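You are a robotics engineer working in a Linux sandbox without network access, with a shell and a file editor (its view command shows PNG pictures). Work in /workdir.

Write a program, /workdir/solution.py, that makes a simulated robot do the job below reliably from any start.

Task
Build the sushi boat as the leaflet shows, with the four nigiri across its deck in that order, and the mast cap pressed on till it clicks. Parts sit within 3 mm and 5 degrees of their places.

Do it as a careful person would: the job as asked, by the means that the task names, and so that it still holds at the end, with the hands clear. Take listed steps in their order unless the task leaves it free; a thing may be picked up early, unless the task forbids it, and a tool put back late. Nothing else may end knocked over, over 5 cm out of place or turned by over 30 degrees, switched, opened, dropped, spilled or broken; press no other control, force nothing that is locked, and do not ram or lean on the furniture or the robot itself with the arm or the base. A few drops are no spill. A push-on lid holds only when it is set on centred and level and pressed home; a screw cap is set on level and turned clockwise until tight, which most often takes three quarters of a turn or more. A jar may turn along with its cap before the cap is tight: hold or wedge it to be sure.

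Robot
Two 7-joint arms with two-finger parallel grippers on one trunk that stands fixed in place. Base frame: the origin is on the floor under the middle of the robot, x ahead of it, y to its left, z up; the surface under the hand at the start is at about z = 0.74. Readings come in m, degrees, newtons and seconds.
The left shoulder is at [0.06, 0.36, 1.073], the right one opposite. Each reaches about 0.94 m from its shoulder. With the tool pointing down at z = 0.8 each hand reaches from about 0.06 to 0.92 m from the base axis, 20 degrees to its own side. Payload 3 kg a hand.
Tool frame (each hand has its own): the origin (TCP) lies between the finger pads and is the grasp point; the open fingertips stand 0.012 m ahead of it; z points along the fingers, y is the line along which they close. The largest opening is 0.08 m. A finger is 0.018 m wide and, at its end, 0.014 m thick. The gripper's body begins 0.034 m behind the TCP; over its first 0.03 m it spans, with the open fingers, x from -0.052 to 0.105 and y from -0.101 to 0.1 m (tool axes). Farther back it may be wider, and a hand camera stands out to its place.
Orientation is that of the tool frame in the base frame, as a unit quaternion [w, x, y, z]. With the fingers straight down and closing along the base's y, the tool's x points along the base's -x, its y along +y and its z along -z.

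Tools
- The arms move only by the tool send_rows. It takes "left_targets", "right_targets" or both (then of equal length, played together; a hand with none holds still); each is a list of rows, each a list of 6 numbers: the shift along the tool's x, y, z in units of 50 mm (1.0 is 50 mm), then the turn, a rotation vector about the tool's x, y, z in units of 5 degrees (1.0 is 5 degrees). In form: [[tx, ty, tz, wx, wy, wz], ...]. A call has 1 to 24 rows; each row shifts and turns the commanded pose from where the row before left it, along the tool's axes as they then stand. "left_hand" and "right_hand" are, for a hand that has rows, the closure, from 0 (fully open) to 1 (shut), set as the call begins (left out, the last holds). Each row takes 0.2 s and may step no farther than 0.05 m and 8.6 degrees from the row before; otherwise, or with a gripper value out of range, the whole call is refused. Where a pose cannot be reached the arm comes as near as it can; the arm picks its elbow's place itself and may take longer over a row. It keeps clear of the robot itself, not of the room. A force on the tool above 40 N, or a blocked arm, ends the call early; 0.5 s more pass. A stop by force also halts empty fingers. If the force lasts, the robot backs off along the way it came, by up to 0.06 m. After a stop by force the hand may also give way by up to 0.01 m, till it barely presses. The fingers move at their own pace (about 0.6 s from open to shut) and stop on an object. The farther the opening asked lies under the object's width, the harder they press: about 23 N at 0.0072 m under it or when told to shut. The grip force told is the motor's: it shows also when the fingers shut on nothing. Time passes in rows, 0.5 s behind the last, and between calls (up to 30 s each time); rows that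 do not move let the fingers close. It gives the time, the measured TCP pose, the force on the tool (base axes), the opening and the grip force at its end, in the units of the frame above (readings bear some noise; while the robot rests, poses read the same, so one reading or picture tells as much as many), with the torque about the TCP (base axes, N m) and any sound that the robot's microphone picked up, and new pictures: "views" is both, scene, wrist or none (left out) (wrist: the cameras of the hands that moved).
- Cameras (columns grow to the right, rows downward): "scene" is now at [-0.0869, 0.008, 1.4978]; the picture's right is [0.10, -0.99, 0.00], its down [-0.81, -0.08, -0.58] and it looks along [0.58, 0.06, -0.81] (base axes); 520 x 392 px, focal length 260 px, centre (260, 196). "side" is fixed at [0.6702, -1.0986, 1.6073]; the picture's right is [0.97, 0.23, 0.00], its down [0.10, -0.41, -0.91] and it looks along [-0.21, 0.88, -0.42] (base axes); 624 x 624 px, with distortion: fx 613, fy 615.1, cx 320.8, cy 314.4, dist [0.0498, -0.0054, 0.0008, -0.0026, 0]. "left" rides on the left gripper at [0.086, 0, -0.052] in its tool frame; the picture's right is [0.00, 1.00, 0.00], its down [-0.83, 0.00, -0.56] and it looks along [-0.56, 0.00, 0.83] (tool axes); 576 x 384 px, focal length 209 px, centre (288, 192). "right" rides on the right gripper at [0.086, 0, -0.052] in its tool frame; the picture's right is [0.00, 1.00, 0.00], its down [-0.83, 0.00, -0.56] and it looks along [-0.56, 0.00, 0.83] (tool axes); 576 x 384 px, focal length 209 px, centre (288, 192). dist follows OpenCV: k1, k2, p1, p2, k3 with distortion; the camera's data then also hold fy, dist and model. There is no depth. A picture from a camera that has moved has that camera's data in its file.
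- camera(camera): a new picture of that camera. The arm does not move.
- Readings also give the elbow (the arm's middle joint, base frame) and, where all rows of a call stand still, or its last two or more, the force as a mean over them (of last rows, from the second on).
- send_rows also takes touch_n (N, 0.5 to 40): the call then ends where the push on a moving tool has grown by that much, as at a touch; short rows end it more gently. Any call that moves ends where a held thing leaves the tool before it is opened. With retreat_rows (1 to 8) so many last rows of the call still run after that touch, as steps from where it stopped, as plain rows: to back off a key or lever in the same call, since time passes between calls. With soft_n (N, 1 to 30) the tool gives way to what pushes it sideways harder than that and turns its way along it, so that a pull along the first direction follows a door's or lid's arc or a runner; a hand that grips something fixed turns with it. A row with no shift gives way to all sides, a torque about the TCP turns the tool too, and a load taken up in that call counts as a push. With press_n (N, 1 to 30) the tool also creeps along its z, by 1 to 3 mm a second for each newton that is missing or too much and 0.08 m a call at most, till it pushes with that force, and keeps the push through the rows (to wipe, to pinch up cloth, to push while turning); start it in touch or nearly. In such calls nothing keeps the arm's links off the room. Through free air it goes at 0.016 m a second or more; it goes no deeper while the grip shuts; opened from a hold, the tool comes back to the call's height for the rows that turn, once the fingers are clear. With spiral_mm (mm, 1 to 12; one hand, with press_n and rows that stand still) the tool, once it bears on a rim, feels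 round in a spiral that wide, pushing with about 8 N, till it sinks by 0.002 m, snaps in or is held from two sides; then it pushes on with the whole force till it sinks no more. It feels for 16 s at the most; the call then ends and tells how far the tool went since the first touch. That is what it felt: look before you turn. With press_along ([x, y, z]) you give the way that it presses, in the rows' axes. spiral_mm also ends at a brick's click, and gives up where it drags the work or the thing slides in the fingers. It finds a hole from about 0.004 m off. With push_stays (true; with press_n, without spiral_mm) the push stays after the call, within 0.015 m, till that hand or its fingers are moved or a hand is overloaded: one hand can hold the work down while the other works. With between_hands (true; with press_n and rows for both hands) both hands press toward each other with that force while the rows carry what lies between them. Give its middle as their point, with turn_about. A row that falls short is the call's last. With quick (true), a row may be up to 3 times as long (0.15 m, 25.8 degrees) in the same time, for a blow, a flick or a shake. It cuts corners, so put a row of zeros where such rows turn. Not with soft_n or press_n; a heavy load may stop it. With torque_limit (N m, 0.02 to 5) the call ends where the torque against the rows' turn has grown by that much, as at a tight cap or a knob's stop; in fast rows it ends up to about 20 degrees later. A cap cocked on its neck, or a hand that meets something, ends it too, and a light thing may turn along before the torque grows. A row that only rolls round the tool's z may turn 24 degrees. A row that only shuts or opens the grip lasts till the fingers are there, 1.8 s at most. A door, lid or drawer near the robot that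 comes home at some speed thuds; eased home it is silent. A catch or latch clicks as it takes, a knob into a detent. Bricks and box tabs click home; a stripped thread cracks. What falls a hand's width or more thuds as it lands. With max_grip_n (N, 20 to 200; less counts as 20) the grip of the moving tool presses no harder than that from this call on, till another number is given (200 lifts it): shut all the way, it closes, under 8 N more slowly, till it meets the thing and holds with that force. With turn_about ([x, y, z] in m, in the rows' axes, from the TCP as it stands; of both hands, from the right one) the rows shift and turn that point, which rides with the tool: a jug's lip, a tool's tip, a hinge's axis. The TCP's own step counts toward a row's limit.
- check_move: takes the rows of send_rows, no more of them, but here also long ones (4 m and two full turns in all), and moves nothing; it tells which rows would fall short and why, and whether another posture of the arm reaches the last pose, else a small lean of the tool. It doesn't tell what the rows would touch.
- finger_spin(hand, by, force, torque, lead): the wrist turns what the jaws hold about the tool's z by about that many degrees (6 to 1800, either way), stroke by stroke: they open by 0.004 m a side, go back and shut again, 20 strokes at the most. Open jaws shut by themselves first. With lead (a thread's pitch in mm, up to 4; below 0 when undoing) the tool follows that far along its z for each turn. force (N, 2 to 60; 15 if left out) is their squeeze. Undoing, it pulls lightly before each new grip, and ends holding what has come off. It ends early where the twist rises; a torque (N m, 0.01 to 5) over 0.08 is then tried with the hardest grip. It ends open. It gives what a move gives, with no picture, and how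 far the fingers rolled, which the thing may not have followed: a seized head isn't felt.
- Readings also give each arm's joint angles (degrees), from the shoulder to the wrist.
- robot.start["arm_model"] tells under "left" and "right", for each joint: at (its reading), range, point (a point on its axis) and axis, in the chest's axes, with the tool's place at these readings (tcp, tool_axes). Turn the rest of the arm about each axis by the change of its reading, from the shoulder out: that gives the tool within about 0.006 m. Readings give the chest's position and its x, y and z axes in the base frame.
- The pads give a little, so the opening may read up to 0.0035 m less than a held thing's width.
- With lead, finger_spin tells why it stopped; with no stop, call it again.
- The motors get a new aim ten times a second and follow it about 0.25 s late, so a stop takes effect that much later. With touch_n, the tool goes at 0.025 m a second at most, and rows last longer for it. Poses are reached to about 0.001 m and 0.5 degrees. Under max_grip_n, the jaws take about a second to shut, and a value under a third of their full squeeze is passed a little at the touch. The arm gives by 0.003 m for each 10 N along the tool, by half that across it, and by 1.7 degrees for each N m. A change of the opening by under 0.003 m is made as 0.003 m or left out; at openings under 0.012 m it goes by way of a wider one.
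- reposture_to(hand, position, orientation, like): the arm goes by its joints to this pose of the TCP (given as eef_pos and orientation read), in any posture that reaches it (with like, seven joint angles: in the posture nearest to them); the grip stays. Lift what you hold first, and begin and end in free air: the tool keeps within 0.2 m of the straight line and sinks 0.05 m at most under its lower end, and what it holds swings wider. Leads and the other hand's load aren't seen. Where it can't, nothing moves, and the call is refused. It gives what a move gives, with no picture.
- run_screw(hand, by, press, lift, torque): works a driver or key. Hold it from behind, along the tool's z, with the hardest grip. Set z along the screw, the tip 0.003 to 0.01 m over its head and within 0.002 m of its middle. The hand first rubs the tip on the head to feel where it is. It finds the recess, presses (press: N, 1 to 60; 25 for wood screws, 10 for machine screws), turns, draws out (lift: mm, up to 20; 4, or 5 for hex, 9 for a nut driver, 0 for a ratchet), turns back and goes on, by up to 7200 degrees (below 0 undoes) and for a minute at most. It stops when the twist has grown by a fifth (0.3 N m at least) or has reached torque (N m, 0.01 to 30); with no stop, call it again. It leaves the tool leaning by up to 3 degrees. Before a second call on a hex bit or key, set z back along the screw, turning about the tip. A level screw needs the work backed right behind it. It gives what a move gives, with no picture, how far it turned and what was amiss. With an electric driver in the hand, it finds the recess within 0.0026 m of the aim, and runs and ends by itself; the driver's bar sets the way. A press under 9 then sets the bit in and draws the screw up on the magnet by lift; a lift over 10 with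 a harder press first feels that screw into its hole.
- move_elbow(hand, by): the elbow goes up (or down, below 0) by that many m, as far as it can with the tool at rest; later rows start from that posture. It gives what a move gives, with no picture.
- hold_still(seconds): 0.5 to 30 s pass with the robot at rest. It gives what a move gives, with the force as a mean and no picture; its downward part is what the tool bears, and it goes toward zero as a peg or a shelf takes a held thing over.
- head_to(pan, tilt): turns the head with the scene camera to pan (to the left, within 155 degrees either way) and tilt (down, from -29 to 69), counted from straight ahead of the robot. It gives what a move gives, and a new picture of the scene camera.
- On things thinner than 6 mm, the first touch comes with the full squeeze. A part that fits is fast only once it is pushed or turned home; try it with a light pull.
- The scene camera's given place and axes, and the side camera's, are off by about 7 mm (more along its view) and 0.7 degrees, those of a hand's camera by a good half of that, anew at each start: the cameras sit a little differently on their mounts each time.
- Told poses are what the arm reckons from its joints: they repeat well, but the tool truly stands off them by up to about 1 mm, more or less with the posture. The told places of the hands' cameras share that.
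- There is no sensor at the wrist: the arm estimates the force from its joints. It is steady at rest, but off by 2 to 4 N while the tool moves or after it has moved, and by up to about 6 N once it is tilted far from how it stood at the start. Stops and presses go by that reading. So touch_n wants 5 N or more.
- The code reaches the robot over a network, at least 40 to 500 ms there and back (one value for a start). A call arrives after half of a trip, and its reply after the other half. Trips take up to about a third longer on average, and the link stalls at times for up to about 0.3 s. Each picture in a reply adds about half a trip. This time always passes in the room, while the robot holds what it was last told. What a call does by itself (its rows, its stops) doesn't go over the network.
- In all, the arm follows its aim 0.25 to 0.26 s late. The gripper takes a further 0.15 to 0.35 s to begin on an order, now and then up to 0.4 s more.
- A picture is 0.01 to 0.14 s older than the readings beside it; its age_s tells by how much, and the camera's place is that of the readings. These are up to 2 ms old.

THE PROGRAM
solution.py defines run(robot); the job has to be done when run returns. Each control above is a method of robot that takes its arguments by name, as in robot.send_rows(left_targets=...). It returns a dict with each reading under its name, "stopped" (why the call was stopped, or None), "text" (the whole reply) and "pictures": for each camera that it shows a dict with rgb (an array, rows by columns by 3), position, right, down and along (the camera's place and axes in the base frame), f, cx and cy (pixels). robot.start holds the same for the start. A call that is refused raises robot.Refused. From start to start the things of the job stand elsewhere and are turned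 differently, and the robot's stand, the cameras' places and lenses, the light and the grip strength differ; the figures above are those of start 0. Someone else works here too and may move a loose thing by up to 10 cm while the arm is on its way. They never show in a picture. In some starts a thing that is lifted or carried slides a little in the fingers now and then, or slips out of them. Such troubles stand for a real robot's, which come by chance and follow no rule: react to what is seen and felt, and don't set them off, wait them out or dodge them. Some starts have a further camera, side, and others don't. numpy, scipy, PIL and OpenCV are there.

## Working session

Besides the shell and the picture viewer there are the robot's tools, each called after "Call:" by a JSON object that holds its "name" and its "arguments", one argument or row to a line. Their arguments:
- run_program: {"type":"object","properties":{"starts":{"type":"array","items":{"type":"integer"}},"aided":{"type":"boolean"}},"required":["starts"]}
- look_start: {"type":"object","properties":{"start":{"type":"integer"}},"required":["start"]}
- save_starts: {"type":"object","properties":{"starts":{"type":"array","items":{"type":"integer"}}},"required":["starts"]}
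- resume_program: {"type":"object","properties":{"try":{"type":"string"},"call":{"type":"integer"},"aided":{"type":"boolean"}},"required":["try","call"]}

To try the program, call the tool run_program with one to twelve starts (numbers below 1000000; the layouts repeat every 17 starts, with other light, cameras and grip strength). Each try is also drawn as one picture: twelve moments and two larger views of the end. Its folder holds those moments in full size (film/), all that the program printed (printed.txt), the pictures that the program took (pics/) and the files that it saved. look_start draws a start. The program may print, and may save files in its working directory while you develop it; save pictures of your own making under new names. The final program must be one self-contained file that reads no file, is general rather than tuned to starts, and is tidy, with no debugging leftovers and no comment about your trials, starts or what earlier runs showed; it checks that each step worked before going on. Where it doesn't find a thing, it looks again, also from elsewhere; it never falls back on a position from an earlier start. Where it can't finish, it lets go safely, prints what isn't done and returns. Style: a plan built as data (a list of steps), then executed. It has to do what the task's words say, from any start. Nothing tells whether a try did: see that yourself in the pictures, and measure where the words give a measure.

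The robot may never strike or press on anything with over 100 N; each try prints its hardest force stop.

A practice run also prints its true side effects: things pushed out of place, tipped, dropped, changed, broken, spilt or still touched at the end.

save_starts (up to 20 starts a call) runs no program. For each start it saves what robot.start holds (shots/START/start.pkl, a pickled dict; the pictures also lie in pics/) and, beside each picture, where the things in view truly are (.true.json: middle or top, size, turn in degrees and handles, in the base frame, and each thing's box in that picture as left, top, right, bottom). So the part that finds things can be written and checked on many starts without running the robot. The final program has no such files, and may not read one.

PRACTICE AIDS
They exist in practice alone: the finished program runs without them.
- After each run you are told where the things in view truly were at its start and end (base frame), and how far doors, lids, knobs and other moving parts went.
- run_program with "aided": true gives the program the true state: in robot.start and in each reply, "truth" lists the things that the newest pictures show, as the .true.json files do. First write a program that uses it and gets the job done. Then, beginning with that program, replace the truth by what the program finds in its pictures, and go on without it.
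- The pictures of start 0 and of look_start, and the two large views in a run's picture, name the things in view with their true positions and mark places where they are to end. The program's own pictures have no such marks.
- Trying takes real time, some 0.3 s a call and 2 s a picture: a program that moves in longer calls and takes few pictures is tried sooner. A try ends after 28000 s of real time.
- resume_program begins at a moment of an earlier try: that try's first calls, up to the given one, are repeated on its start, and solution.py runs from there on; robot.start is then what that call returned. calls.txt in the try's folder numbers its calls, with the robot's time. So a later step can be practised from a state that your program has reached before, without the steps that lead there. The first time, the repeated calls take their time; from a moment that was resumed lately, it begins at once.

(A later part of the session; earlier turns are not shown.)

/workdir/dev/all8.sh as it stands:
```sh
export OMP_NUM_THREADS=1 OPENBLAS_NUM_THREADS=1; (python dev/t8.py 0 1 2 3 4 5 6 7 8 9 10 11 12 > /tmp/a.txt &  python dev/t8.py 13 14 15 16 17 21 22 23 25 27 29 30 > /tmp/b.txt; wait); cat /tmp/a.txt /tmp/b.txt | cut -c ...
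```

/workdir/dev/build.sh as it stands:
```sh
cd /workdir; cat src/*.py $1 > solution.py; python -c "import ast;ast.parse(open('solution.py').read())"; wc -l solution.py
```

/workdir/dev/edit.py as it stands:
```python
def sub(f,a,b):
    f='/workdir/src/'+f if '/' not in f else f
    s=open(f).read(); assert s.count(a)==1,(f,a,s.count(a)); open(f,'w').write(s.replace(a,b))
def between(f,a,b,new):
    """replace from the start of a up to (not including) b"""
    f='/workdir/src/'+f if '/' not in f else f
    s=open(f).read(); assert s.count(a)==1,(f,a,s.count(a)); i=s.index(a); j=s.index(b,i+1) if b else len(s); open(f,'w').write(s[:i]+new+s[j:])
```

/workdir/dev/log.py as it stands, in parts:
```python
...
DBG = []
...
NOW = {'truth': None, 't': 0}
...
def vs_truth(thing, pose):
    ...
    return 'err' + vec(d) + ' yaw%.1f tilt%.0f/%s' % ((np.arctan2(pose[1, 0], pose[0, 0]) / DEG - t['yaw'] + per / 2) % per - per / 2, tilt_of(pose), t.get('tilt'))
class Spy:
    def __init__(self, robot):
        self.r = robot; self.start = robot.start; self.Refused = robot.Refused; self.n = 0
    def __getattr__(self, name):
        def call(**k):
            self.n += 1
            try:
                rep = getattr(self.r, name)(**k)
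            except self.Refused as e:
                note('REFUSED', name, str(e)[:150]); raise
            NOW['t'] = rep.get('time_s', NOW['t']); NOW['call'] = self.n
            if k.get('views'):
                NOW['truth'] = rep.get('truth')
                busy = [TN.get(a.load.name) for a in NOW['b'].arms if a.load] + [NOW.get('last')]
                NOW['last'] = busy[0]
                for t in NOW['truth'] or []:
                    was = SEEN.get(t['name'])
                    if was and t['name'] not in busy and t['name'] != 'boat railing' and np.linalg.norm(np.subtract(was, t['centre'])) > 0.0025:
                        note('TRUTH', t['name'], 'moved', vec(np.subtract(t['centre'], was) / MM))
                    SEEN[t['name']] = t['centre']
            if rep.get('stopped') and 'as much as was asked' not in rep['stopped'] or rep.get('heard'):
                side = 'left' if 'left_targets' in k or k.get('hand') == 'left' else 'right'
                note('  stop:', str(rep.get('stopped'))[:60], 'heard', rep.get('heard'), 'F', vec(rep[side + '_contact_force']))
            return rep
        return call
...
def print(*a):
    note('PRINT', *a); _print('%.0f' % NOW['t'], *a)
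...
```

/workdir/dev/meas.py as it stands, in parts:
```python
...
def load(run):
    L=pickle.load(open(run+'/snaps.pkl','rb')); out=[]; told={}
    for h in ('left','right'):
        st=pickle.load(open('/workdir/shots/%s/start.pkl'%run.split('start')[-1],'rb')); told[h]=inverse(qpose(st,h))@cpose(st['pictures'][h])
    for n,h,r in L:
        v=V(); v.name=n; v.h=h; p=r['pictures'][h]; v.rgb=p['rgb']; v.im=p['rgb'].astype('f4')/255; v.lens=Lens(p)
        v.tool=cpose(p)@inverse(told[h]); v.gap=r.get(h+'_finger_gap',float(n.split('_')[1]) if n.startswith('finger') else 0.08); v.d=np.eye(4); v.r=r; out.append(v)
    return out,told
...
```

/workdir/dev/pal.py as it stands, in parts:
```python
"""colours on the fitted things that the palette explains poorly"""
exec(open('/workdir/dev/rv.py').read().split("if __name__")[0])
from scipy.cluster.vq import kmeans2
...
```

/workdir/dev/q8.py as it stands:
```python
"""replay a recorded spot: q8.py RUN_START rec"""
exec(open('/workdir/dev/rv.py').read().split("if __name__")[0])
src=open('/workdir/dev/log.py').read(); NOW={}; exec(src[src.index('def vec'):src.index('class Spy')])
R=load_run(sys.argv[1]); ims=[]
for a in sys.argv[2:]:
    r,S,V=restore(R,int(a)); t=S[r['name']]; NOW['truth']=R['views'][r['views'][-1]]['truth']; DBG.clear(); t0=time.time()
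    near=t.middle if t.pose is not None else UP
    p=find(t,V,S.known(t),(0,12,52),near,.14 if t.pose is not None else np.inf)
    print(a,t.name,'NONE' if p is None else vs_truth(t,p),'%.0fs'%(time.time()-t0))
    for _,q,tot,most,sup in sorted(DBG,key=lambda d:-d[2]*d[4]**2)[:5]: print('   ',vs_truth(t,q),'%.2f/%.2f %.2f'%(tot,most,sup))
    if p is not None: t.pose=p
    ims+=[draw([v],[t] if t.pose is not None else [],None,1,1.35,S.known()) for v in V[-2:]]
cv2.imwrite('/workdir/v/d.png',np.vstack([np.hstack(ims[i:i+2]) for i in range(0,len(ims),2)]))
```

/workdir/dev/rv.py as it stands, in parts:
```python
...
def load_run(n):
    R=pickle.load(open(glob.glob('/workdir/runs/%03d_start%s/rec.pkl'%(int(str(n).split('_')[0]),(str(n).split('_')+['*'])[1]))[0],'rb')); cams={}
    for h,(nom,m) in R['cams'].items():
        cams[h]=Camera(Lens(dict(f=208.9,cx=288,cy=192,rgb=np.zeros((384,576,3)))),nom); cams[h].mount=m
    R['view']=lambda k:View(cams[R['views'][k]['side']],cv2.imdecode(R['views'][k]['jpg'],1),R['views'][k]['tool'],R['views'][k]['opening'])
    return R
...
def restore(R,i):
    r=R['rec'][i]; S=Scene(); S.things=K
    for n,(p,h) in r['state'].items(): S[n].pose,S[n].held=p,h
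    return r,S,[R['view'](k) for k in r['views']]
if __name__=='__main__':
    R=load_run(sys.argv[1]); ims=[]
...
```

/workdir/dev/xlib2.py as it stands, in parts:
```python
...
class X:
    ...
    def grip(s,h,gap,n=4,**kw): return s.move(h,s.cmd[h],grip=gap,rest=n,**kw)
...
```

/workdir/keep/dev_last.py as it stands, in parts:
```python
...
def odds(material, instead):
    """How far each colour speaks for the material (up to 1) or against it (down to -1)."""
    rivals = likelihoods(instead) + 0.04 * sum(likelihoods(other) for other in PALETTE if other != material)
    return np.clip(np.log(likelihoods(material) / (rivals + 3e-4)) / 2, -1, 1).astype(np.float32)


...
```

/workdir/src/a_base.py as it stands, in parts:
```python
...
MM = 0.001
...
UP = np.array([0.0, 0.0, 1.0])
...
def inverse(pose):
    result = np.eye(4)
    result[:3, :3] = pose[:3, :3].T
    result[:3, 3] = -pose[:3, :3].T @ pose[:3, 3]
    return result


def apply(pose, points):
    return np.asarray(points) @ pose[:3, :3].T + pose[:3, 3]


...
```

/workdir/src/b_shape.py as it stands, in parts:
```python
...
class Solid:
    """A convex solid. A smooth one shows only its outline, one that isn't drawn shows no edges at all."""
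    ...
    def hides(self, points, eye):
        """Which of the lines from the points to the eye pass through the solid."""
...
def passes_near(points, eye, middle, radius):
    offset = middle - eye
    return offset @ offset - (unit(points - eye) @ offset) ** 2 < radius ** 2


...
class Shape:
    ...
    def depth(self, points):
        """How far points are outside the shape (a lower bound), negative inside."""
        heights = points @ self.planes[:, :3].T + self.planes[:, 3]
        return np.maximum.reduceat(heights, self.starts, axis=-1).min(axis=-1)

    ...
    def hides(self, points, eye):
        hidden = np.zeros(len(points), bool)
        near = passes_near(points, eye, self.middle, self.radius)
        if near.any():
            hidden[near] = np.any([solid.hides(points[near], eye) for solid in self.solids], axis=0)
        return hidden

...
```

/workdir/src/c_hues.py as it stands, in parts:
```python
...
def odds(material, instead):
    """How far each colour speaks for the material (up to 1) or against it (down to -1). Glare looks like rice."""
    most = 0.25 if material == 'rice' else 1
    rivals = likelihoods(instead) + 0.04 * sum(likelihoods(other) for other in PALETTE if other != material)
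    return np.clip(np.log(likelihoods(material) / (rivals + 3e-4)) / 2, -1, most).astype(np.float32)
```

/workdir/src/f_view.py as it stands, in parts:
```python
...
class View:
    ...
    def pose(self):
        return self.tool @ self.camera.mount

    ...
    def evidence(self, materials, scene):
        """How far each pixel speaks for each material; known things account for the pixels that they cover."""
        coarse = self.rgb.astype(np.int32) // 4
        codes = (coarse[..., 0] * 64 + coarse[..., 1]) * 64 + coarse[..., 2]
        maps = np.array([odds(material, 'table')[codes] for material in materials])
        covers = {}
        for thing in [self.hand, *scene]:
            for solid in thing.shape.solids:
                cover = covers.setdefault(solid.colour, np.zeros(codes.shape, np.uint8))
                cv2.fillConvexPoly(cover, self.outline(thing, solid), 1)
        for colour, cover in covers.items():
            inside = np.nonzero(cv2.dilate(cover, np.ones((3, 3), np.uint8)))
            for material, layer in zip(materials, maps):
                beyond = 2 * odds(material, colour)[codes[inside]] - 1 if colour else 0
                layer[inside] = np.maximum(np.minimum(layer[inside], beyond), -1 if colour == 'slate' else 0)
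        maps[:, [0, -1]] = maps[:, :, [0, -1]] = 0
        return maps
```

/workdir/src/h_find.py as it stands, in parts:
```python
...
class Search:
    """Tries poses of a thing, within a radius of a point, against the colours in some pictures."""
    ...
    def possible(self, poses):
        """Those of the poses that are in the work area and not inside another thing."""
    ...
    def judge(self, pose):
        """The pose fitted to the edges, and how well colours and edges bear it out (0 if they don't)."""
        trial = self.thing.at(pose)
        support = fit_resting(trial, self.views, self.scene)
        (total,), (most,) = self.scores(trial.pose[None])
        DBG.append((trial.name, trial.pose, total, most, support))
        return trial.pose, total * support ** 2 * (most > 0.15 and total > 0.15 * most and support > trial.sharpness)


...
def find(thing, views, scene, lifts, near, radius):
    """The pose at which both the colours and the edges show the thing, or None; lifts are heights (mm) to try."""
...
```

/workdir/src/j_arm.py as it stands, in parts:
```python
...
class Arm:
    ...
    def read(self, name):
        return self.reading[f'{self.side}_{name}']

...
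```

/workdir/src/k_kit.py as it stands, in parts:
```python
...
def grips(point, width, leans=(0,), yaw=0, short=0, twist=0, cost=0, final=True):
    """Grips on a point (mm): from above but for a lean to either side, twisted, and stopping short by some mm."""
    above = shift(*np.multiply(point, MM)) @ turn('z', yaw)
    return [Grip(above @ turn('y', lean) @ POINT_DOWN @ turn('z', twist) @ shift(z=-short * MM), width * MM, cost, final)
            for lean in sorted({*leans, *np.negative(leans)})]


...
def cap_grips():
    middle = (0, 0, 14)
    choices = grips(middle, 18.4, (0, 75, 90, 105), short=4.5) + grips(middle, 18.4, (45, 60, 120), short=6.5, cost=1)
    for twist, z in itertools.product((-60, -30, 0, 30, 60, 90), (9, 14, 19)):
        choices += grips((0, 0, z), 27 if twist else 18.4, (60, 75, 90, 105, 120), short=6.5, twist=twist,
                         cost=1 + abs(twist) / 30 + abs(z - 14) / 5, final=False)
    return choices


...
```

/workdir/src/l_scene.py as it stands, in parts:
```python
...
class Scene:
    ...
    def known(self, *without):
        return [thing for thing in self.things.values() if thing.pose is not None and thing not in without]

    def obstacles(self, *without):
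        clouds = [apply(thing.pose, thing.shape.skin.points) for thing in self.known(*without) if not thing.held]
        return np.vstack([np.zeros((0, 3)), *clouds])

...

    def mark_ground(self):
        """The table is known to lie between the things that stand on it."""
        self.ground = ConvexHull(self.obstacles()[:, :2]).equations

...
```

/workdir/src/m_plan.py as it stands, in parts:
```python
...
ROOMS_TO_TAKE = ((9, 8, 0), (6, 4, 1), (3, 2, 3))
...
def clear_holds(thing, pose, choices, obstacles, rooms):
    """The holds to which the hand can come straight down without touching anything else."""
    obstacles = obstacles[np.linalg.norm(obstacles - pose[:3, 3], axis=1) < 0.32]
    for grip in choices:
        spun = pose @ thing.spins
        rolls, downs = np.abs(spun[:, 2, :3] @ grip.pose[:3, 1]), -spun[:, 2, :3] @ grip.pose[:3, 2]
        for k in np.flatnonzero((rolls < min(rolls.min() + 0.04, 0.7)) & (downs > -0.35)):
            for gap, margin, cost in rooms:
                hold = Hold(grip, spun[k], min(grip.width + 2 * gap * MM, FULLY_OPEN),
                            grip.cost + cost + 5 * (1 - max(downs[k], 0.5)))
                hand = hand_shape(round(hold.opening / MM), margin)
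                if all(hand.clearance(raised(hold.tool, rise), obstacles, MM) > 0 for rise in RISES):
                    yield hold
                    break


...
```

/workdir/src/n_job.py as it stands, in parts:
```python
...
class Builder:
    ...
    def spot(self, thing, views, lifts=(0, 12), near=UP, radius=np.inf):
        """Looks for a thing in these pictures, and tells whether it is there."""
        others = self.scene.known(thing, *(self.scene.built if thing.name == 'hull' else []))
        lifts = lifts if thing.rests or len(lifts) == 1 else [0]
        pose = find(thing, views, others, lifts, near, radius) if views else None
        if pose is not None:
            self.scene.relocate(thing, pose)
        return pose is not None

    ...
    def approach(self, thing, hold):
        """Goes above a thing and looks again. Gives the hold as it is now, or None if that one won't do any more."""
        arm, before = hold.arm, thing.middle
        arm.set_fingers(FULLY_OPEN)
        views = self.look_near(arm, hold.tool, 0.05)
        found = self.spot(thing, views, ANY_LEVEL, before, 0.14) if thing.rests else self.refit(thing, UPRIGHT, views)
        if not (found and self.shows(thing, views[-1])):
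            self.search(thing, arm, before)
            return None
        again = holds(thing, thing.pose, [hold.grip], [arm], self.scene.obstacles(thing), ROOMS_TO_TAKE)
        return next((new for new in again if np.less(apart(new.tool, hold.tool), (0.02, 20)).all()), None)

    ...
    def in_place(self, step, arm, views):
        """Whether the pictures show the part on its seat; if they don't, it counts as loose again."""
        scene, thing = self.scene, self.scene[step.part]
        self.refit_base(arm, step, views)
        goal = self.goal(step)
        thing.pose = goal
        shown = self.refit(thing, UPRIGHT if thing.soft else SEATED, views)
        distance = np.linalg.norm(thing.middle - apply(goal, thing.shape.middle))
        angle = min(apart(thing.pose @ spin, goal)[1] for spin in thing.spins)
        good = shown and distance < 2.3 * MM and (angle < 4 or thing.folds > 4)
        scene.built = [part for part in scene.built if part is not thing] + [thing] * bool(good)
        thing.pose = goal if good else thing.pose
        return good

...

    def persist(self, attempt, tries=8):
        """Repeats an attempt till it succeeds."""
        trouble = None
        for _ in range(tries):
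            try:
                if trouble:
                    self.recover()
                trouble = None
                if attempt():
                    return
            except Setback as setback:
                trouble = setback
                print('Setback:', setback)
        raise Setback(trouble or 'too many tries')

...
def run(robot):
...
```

View /workdir/v/d.png

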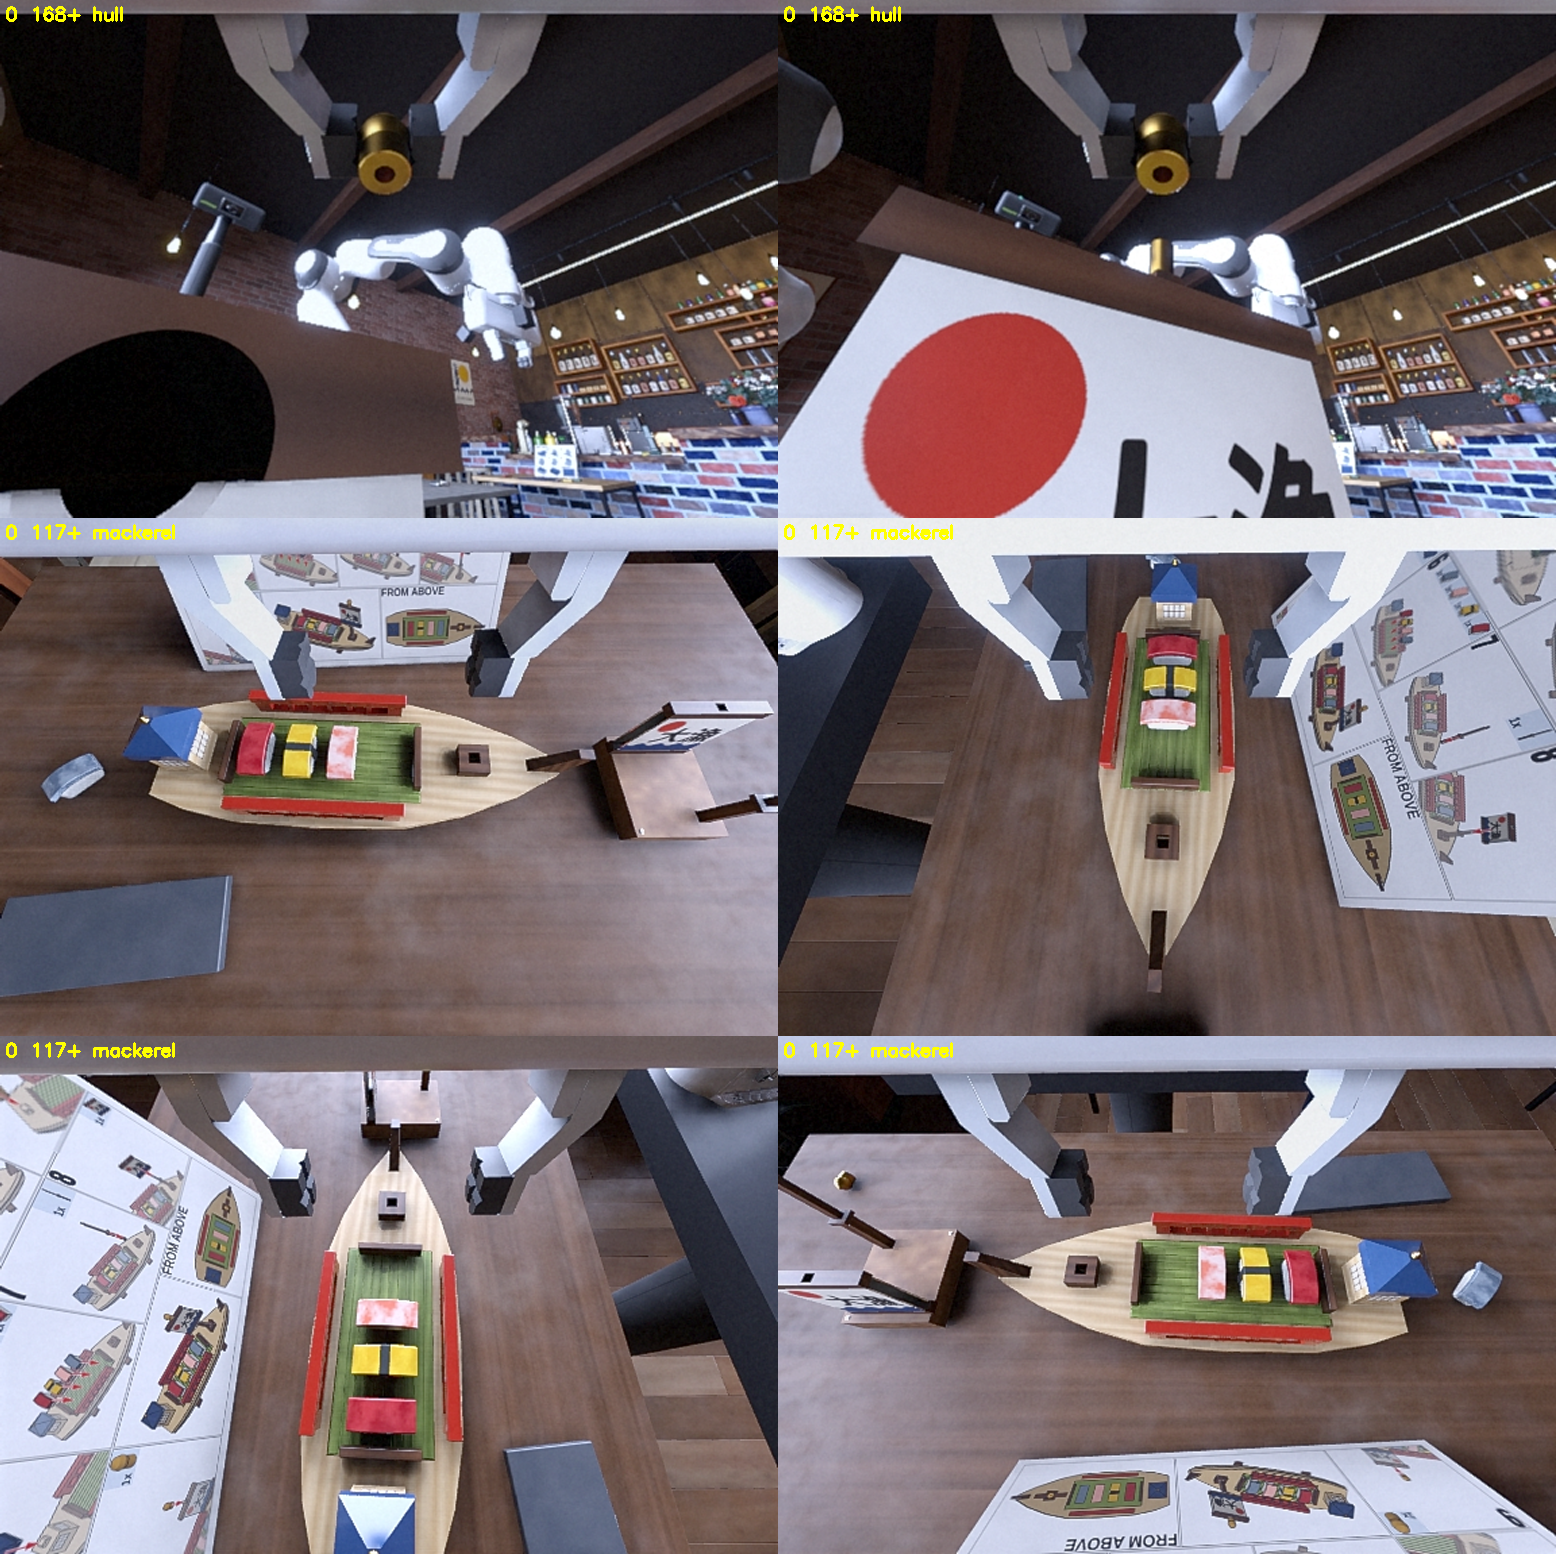

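```bash
cd /workdir && export OMP_NUM_THREADS=1 OPENBLAS_NUM_THREADS=1 && python dev/q8.py 26_10 50; awk '$1>1040 && $1<1185' runs/026_start4/log.txt | grep -v "hull\|held" | cut -c1-150 | head -24; python - <<'E'
import pickle
for l in sorted([l for l in pickle.load(open('/tmp/log30.pkl','rb')) if l[1]=='omelette'],key=lambda l:l[2])[:6]: print(['%.2f'%x for x in l[2:]])
E
```

```text
50 other railing err[0.7 -1.8 -10.9] yaw0.2 tilt0/0 2s
    err[0.1 -0.6 -0.3] yaw-0.0 tilt0/0 0.17/0.15 0.94
    err[0.0 -18.8 -0.2] yaw-0.0 tilt0/0 0.16/0.14 0.88
    err[0.7 -1.8 -10.9] yaw0.2 tilt0/0 0.25/0.22 0.65
    err[-0.1 -25.5 0.1] yaw0.0 tilt0/0 0.13/0.12 0.88
    err[0.1 30.3 -11.1] yaw-0.0 tilt0/0 0.25/0.21 0.61
1053.0  #108 spot mackerel 16 views ratio0.16 sup0.70 moved0 err[0.5 0.8 0.2] yaw0.5 tilt0/0
1053.0 APPROACH mackerel left cost0.1 w60 open78 lean0 [-0.0 0.0 17.3] call 516
1074.9  #109 spot mackerel 2 views ratio0.25 sup0.41 moved19 err[3.2 -16.3 -7.9] yaw11.0 tilt36/0
1074.9 PRINT moved: mackerel 19 at 1074.9
1074.9   shows True v140 0.55
1074.9 APPROACH mackerel left cost3.8 w27 open45 lean10 [0.0 13.9 25.6] call 524
1092.5  #110 spot mackerel 2 views ratio0.19 sup0.45 moved14 err[4.3 -2.5 -5.5] yaw-3.6 tilt16/0
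1092.5 PRINT moved: mackerel 14 at 1092.5
1092.5   shows True v142 0.31
1092.5 APPROACH mackerel left cost2.3 w27 open39 lean16 [-0.0 -0.0 27.0] call 530
1113.9  #111 spot mackerel 2 views ratio0.15 sup0.61 moved7 err[1.4 -1.3 0.7] yaw-0.5 tilt10/0
1113.9   shows True v144 0.89
1113.9 GRASP mackerel
1119.8   shows True v145 0.58
1124.5   squeezed 26.6/2.4
1128.9   gap26.6 force2.6 in hand [0.5 -0.8 0.9 -0.2 -4.5 -0.1]
1128.9 PARK mackerel
1143.3   lowered True pecks 1 at [0.4 -0.1 0.0 -0.1 0.1 -0.1]
1143.3 RELEASE mackerel F [0.1 2.8 0.5]
1147.6 APPROACH mackerel left cost0.0 w60 open78 lean0 [-0.0 0.0 17.3] call 553
1161.2  #114 spot mackerel 2 views ratio0.65 sup0.72 moved4 err[-0.1 0.0 0.3] yaw0.5 tilt0/0
1161.2   shows True v150 0.91
1161.2 GRASP mackerel
1170.2   shows True v151 0.93
['0.86', '0.11', '1.38', '0.72', '0.00']
['1.06', '0.13', '1.38', '0.73', '0.00']
['1.07', '0.13', '1.38', '0.73', '0.00']
['1.42', '0.15', '1.38', '0.73', '0.00']
['1.42', '0.15', '1.38', '0.72', '0.00']
['1.43', '0.15', '1.38', '0.73', '0.00']
```

View /workdir/v/d.png

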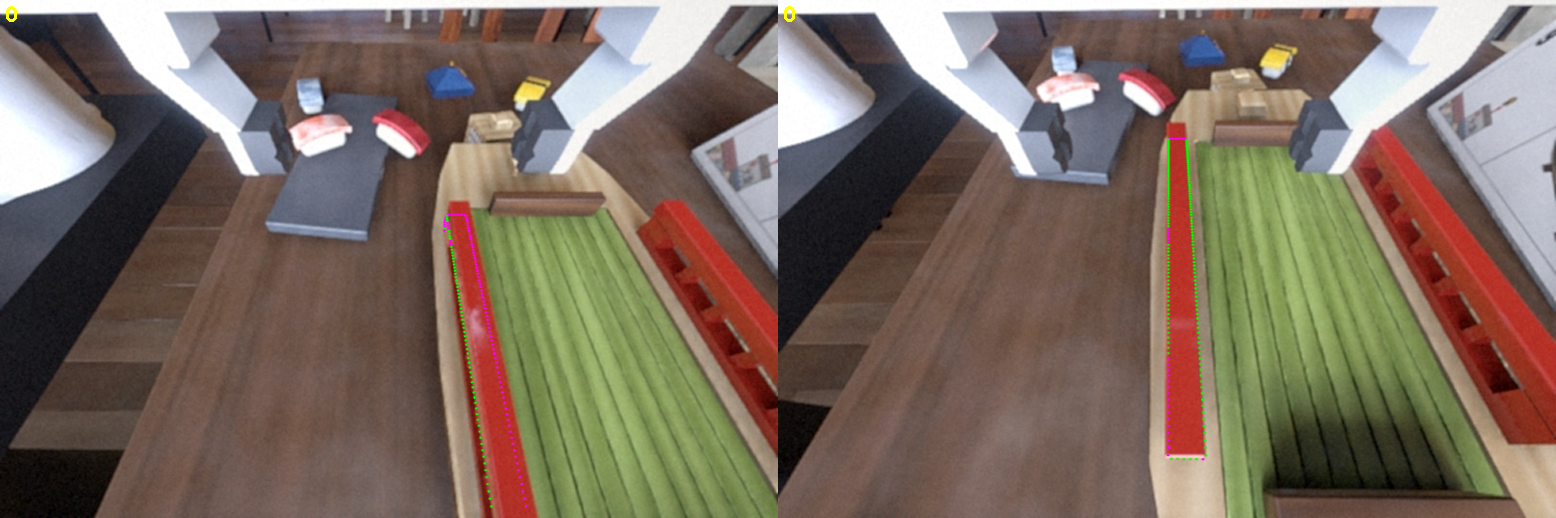

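```bash
cd /workdir && export OMP_NUM_THREADS=1 OPENBLAS_NUM_THREADS=1 && python - <<'E'
exec(open('dev/edit.py').read())
sub('c_hues.py','''(down to -1). Glare looks like rice."""
    most = 0.25 if material == 'rice' else 1
''','''(down to -1)."""
''')
sub('c_hues.py',"/ 2, -1, most)","/ 2, -1, 1)")
sub('f_view.py','''        covers = {}
''','''        for layer in [maps[k] for k in np.flatnonzero(materials == 'rice')]:
            glare = cv2.morphologyEx((layer > 0).astype(np.uint8), cv2.MORPH_OPEN, np.ones((37, 37), np.uint8))
            layer[(cv2.dilate(glare, np.ones((37, 37), np.uint8)) > 0) & (layer > 0)] = -0.2
        covers = {}
''')
sub('h_find.py','''        return trial.pose, total * support ** 2 * (most > 0.15 and total > 0.15 * most and support > trial.sharpness)
''','''        shown = most > 0.06 * len(self.views) ** 0.5 and total > 0.15 * most and support > trial.sharpness
        return trial.pose, total * support ** 2 * shown * len(self.possible(trial.pose[None]))
''')
# camera must look down
sub('m_plan.py','''        for k in np.flatnonzero((rolls < min(rolls.min() + 0.04, 0.7)) & (downs > -0.35)):
''','''        camera_down = spun[:, 2, :3] @ grip.pose[:3, :3] @ LINE_OF_SIGHT < -0.25
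        for k in np.flatnonzero((rolls < min(rolls.min() + 0.04, 0.7)) & (downs > -0.35) & camera_down):
''')
sub('m_plan.py','''RISES =''','''ROOMS_TO_KEEP = (*ROOMS_TO_TAKE, (2.5, 0.5, 5))
LINE_OF_SIGHT = np.array([-0.56, 0, 0.83])  # of a hand's camera, in the frame of the tool
RISES =''')
sub('n_job.py',"[arm], self.scene.obstacles(thing), ROOMS_TO_TAKE)","[arm], self.scene.obstacles(thing), ROOMS_TO_KEEP)")
sub('k_kit.py',"grips(middle, 18.4, (0, 75, 90, 105), short=4.5) + grips(middle, 18.4, (45, 60, 120), short=6.5, cost=1)","grips(middle, 18.4, (0, 75, 90, 105), short=6) + grips(middle, 18.4, (45, 60), short=7.5, cost=1)")
sub('k_kit.py',"(60, 75, 90, 105, 120), short=6.5,","(60, 75, 90, 105, 120), short=7,")
# compound hull
sub('l_scene.py','''    def mark_ground(self):''','''    def as_built(self, thing):
        """A thing as it looks now, and the other things that are known."""
        if thing is not self['hull'] or not self.built:
            return thing, self.known(thing)
        solids = [Solid(apply(inverse(thing.pose) @ part.pose, solid.corners) / MM, solid.colour, solid.smooth, solid.drawn)
                  for part in [thing, *self.built] for solid in part.shape.solids]
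        return replace(thing, shape=Shape(solids, thing.shape.lines, spacing=5)), self.known(thing, *self.built)

    def mark_ground(self):''')
sub('n_job.py','''        others = self.scene.known(thing, *(self.scene.built if thing.name == 'hull' else []))
''','''        model, others = self.scene.as_built(thing)
''')
sub('n_job.py',"pose = find(thing, views, others,","pose = find(model, views, others,")
sub('n_job.py','''        distance = np.linalg.norm(thing.middle - apply(goal, thing.shape.middle))
''','''        error = (thing.middle - apply(goal, thing.shape.middle)) / MM
''')
sub('n_job.py',"good = shown and distance < 2.3 * MM and (angle","good = shown and np.linalg.norm(error[:2]) < 2.3 and -5 < error[2] < 3 and (angle")
s=open('dev/q8.py').read().replace("p=find(t,V,S.known(t),(0,12,52),near,.14 if t.pose is not None else np.inf)",
"S.built=[x for x in S.known() if x.name not in('hull','slate','leaflet','stand') and not x.held and x.pose[2,3]>.775 and abs(apply(inverse(S['hull'].pose),x.middle)[1])<.07]; m,o=S.as_built(t); p=find(m,V,o,(0,12,52) if t.rests else [0],near,.14 if t.pose is not None else np.inf)")
open('dev/q8.py','w').write(s)
E
python dev/q8.py 26_10 50 51 | grep -v "^  "; python dev/q8.py 25_6 81| grep -v "^  "; python dev/q8.py 26_4 108 109 110 111 169 | cut -c1-100
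```

```text
50 other railing err[0.1 -0.6 -0.3] yaw-0.0 tilt0/0 3s
51 other railing err[5.6 12.0 -4.5] yaw0.6 tilt27/0 2s
81 omelette err[1.6 -0.6 -3.4] yaw11.1 tilt54/53 3s
108 mackerel err[0.6 0.8 0.2] yaw0.4 tilt0/0 6s
    err[0.6 0.8 0.2] yaw0.4 tilt0/0 0.55/2.73 0.70
    err[0.5 0.8 0.2] yaw0.4 tilt0/0 0.55/2.73 0.70
    err[0.6 0.8 0.2] yaw0.2 tilt0/0 0.45/2.81 0.70
    err[0.6 0.8 0.2] yaw0.2 tilt0/0 0.46/2.81 0.69
    err[0.5 0.8 0.2] yaw0.5 tilt0/0 0.45/2.81 0.69
109 mackerel NONE 9s
    err[7.2 -13.7 -11.3] yaw0.8 tilt74/0 0.11/0.31 0.31
    err[-0.8 -13.7 -3.6] yaw12.6 tilt31/0 0.07/0.36 0.33
    err[0.0 -14.5 -4.5] yaw13.1 tilt33/0 0.08/0.35 0.30
    err[1.2 -18.2 -7.1] yaw11.7 tilt35/0 0.07/0.34 0.31
    err[3.6 -9.4 -7.3] yaw-31.5 tilt57/0 0.10/0.34 0.23
110 mackerel err[3.0 -1.8 -2.6] yaw-2.6 tilt11/0 1s
    err[3.0 -1.8 -2.6] yaw-2.6 tilt11/0 0.07/0.37 0.37
    err[-1.3 -21.8 -3.7] yaw1.6 tilt25/0 0.01/0.41 0.34
    err[-44.2 -144.2 39.9] yaw66.1 tilt0/0 -0.00/0.01 0.00
    err[-43.0 -142.8 28.0] yaw-79.8 tilt90/0 0.00/0.00 0.00
    err[-9.6 -151.3 40.0] yaw-7.1 tilt90/0 0.00/0.00 0.00
111 mackerel err[3.2 -3.5 -4.3] yaw-1.3 tilt24/0 1s
    err[3.2 -3.5 -4.3] yaw-1.3 tilt24/0 0.12/0.36 0.59
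    err[2.7 -2.2 -1.9] yaw-1.8 tilt16/0 0.09/0.38 0.65
    err[-0.0 -0.7 1.4] yaw0.3 tilt0/0 0.03/0.42 0.76
    err[1.0 -1.1 0.9] yaw-0.7 tilt7/0 0.03/0.41 0.61
    err[1.4 -18.9 -6.9] yaw1.9 tilt43/0 0.04/0.38 0.30
169 hull err[0.3 0.0 0.5] yaw0.3 tilt0/0 10s
    err[0.3 0.0 0.5] yaw0.3 tilt0/0 0.44/1.10 0.67
    err[0.3 0.1 0.5] yaw0.3 tilt0/0 0.44/1.10 0.66
    err[19.6 -10.0 0.1] yaw8.1 tilt0/0 0.12/1.11 0.23
    err[5.0 92.1 0.6] yaw-180.0 tilt0/0 -0.03/1.03 0.38
    err[5.0 92.1 0.6] yaw-180.0 tilt0/0 -0.03/1.03 0.38
```

```bash
cd /workdir && export OMP_NUM_THREADS=1 OPENBLAS_NUM_THREADS=1 && cat > dev/maps.py <<'E'
"""maps.py RUN rec: evidence maps beside the pictures"""
exec(open('/workdir/dev/rv.py').read().split("if __name__")[0])
R=load_run(sys.argv[1]); r,S,V=restore(R,int(sys.argv[2])); t=S[r['name']]; V=V[-2:]
s=Search(t,V,S.known(t),UP,9)
ims=[np.hstack([v.rgb[::-1,::-1,::-1]]+[np.repeat((np.clip(m[k]*.5+.5,0,1)*255).astype(np.uint8)[::-1,::-1,None],3,2) for k in range(len(m))][:2]) for v,m in zip(V,s.maps)]
cv2.imwrite('/workdir/v/d.png',np.vstack(ims))
E
python dev/maps.py 26_4 111
```

```text
(no output)
```

View /workdir/v/d.png

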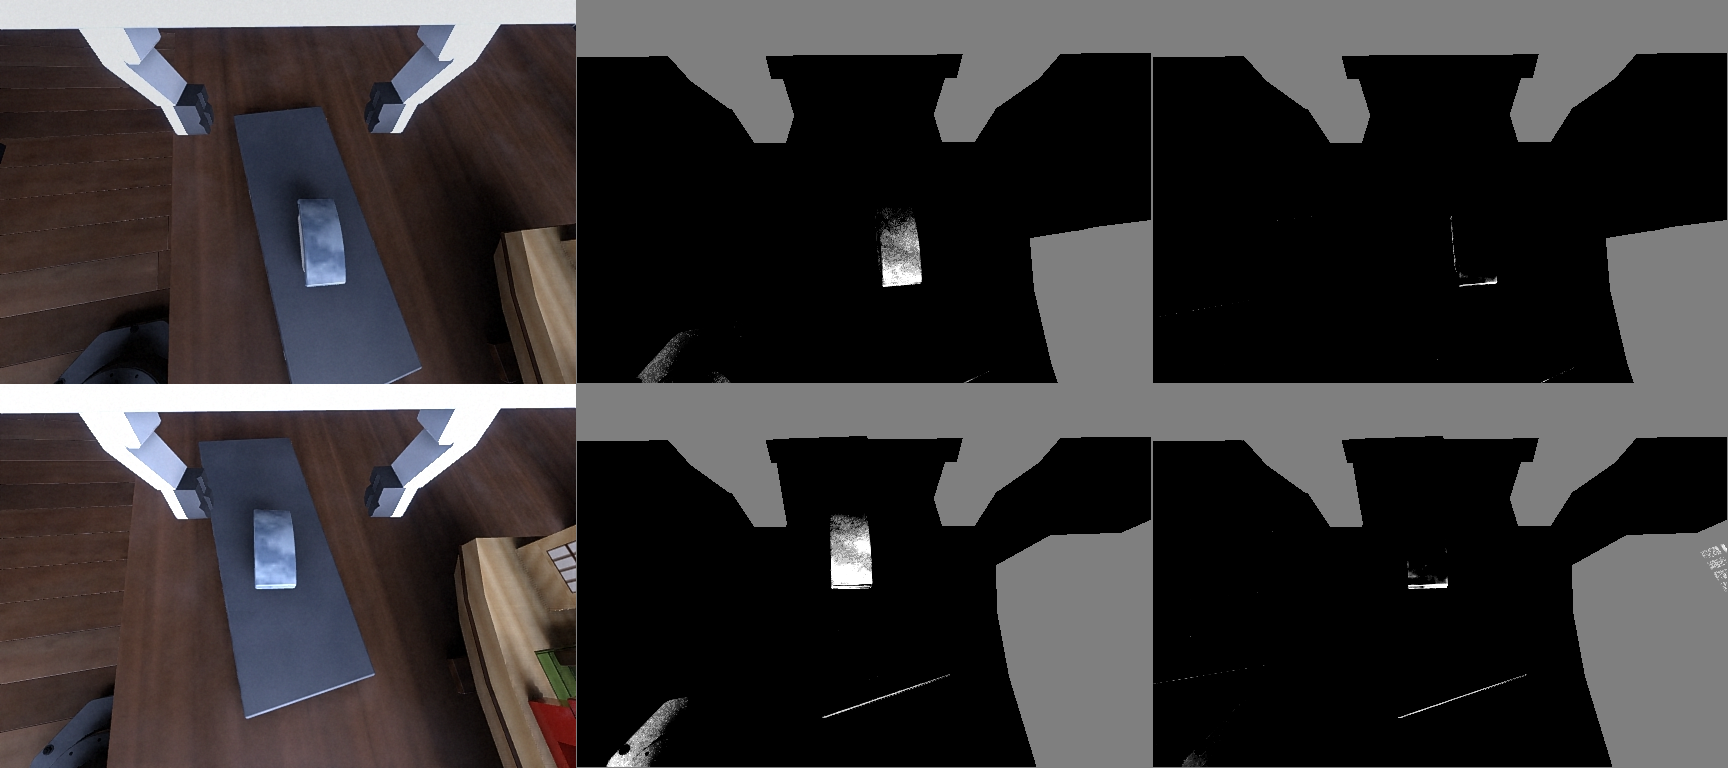

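```bash
cd /workdir && export OMP_NUM_THREADS=1 OPENBLAS_NUM_THREADS=1 && python - <<'E'
exec(open('dev/edit.py').read())
between('h_find.py',"        shown = most > 0.06","\n\ndef levelled",'''        shown = most > 0.06 * len(self.views) ** 0.5 and support > trial.sharpness
        shown = shown and total > most * (0.15 if support < 0.6 else -0.1) and len(self.possible(trial.pose[None]))
        return trial.pose, (total + 0.4 * most) * support ** 2 * shown
''')
between('f_view.py',"                beyond = 2 * odds","        maps[:, [0, -1]]",'''                beyond = odds(material, colour)[codes[inside]] if colour else 0
                beyond, least = (1.4 * beyond - 0.4, -1) if colour == 'slate' else (2 * beyond - 1, 0)
                layer[inside] = np.maximum(np.minimum(layer[inside], beyond), least)
''')
E
cat > dev/q9.py <<'E'
"""replay all close looks; show the poor ones"""
exec(open('/workdir/dev/rv.py').read().split("if __name__")[0])
src=open('/workdir/dev/log.py').read(); NOW={}; exec(src[src.index('def vec'):src.index('class Spy')])
import re
for n in sys.argv[1:]:
    R=load_run(n); cnt=0; t0=time.time()
    for i,r in enumerate(R['rec']):
        if r['kind']!='spot' or len(r['views'])>4 or r['state'][r['name']][0] is None: continue
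        r,S,V=restore(R,i); t=S[r['name']]; NOW['truth']=R['views'][r['views'][-1]]['truth']; DBG.clear(); cnt+=1
        S.built=[x for x in S.known() if x.name not in('hull','slate','leaflet','stand') and not x.held and x.pose[2,3]>.775 and abs(apply(inverse(S['hull'].pose),x.middle)[1])<.07]
        m,o=S.as_built(t); p=find(m,V,o,(0,12,52) if t.rests else [0],t.middle,.14)
        e='NONE' if p is None else vs_truth(t,p); x=[float(a) for a in re.findall(r'-?\d+\.?\d*',e)]
        if len(x)<5 or np.linalg.norm(x[:3])>2.5 or (len(x)>5 and abs(x[4]-x[5])>5): print(n,i,t.name,e,flush=True)
    print(n,cnt,'looks %.0fs'%(time.time()-t0),flush=True)
E
(python dev/q9.py 26_4 26_10 25_8 22_3 > /tmp/a.txt 2>&1 & python dev/q9.py 26_6 25_4 25_10 25_6 > /tmp/b.txt 2>&1; wait); cat /tmp/a.txt /tmp/b.txt | cut -c1-150
```

```text
26_4 159 cap err[-0.1 0.5 0.0] yaw-26.0 tilt79/85
26_6 22 looks 43s
25_4 10 looks 38s
25_10 11 looks 23s
25_6 81 omelette err[1.0 -1.0 -2.1] yaw9.6 tilt55/53
25_6 8 looks 13s
```

```bash
cd /workdir && cat /tmp/a.txt; ps aux | grep "dev/" | grep -v grep | head; sleep 45; cat /tmp/a.txt
```

```text
26_4 159 cap err[-0.1 0.5 0.0] yaw-26.0 tilt79/85
agent      451  0.0  0.0   6120  3592 ?        Ss    2026   0:00 bash /dev/fd/3
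agent     7183  0.0  0.0   6120  3328 ?        S    03:32   0:00 bash /dev/fd/3
agent     7184  0.0  0.0   5860  2840 ?        S    03:32   0:00 bash /dev/fd/3
26_4 159 cap err[-0.1 0.5 0.0] yaw-26.0 tilt79/85
```

```bash
cd /workdir && export OMP_NUM_THREADS=1 OPENBLAS_NUM_THREADS=1 && free -m | head -2; cat /sys/fs/cgroup/memory.max 2>/dev/null; /usr/bin/time -v python dev/q8.py 26_4 169 2>&1 | egrep "hull|Maximum res|Killed|signal" ; python - <<'E'
import resource,subprocess
subprocess.run('python dev/q8.py 26_4 169 | head -1',shell=True); print('MB',resource.getrusage(resource.RUSAGE_CHILDREN).ru_maxrss/1024)
subprocess.run('python dev/q8.py 26_4 160 | head -1',shell=True)
E
```

```text
               total        used        free      shared  buff/cache   available
Mem:            3984         329        3654          13         220        3654
169 hull err[0.3 0.0 0.5] yaw0.3 tilt0/0 14s
160 cap err[-0.5 -0.1 0.1] yaw42.0 tilt85/85 2s
MB 3367.50390625
```

```bash
cd /workdir && export OMP_NUM_THREADS=1 OPENBLAS_NUM_THREADS=1 && python - <<'E'
exec(open('dev/edit.py').read())
between('b_shape.py',"        heights = points @ self.planes[:, :3].T","    def hides(self, points, eye):\n        hidden = np.zeros(len(points), bool)\n        near = passes_near(points, eye, self.middle, self.radius)\n        if near.any():\n            hidden[near] = np.any",'''        batches = np.array_split(points.reshape(-1, 3), points.size // 12000 + 1)
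        heights = (batch @ self.planes[:, :3].T + self.planes[:, 3] for batch in batches)
        depths = [np.maximum.reduceat(height, self.starts, axis=1).min(axis=1) for height in heights]
        return np.concatenate(depths).reshape(points.shape[:-1])

    def contains(self, points, margin):
        inside = ((points > self.low - margin) & (points < self.high + margin)).all(axis=-1)
        inside[inside] = self.depth(points[inside]) < margin
        return inside

''')
E
python - <<'E'
import resource,subprocess
subprocess.run('python dev/q8.py 26_4 169 | head -1',shell=True); print('MB',resource.getrusage(resource.RUSAGE_CHILDREN).ru_maxrss/1024)
E
(python dev/q9.py 26_4 22_3 > /tmp/a.txt 2>&1 & python dev/q9.py 26_10 25_8 > /tmp/b.txt 2>&1; wait); cat /tmp/a.txt /tmp/b.txt | cut -c1-150
```

```text
169 hull err[0.3 0.0 0.5] yaw0.3 tilt0/0 8s
MB 407.45703125
26_4 159 cap err[-0.1 0.5 0.0] yaw-26.0 tilt79/85
26_4 26 looks 55s
22_3 80 tuna err[-0.8 -1.1 -1.8] yaw0.4 tilt9/0
22_3 13 looks 20s
26_10 51 other railing err[5.6 12.0 -4.5] yaw0.6 tilt27/0
26_10 6 looks 13s
25_8 15 looks 27s
```

```bash
cd /workdir && sed -i 's/def persist(self, attempt, tries=8)/def persist(self, attempt, tries=14)/' src/n_job.py && bash dev/build.sh dev/log.py && cp solution.py keep/dev_027.py && (nohup bash dev/all8.sh > /tmp/all8.txt 2>&1 &) ; sleep 2; echo started
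```

```text
1989 solution.py
started
```

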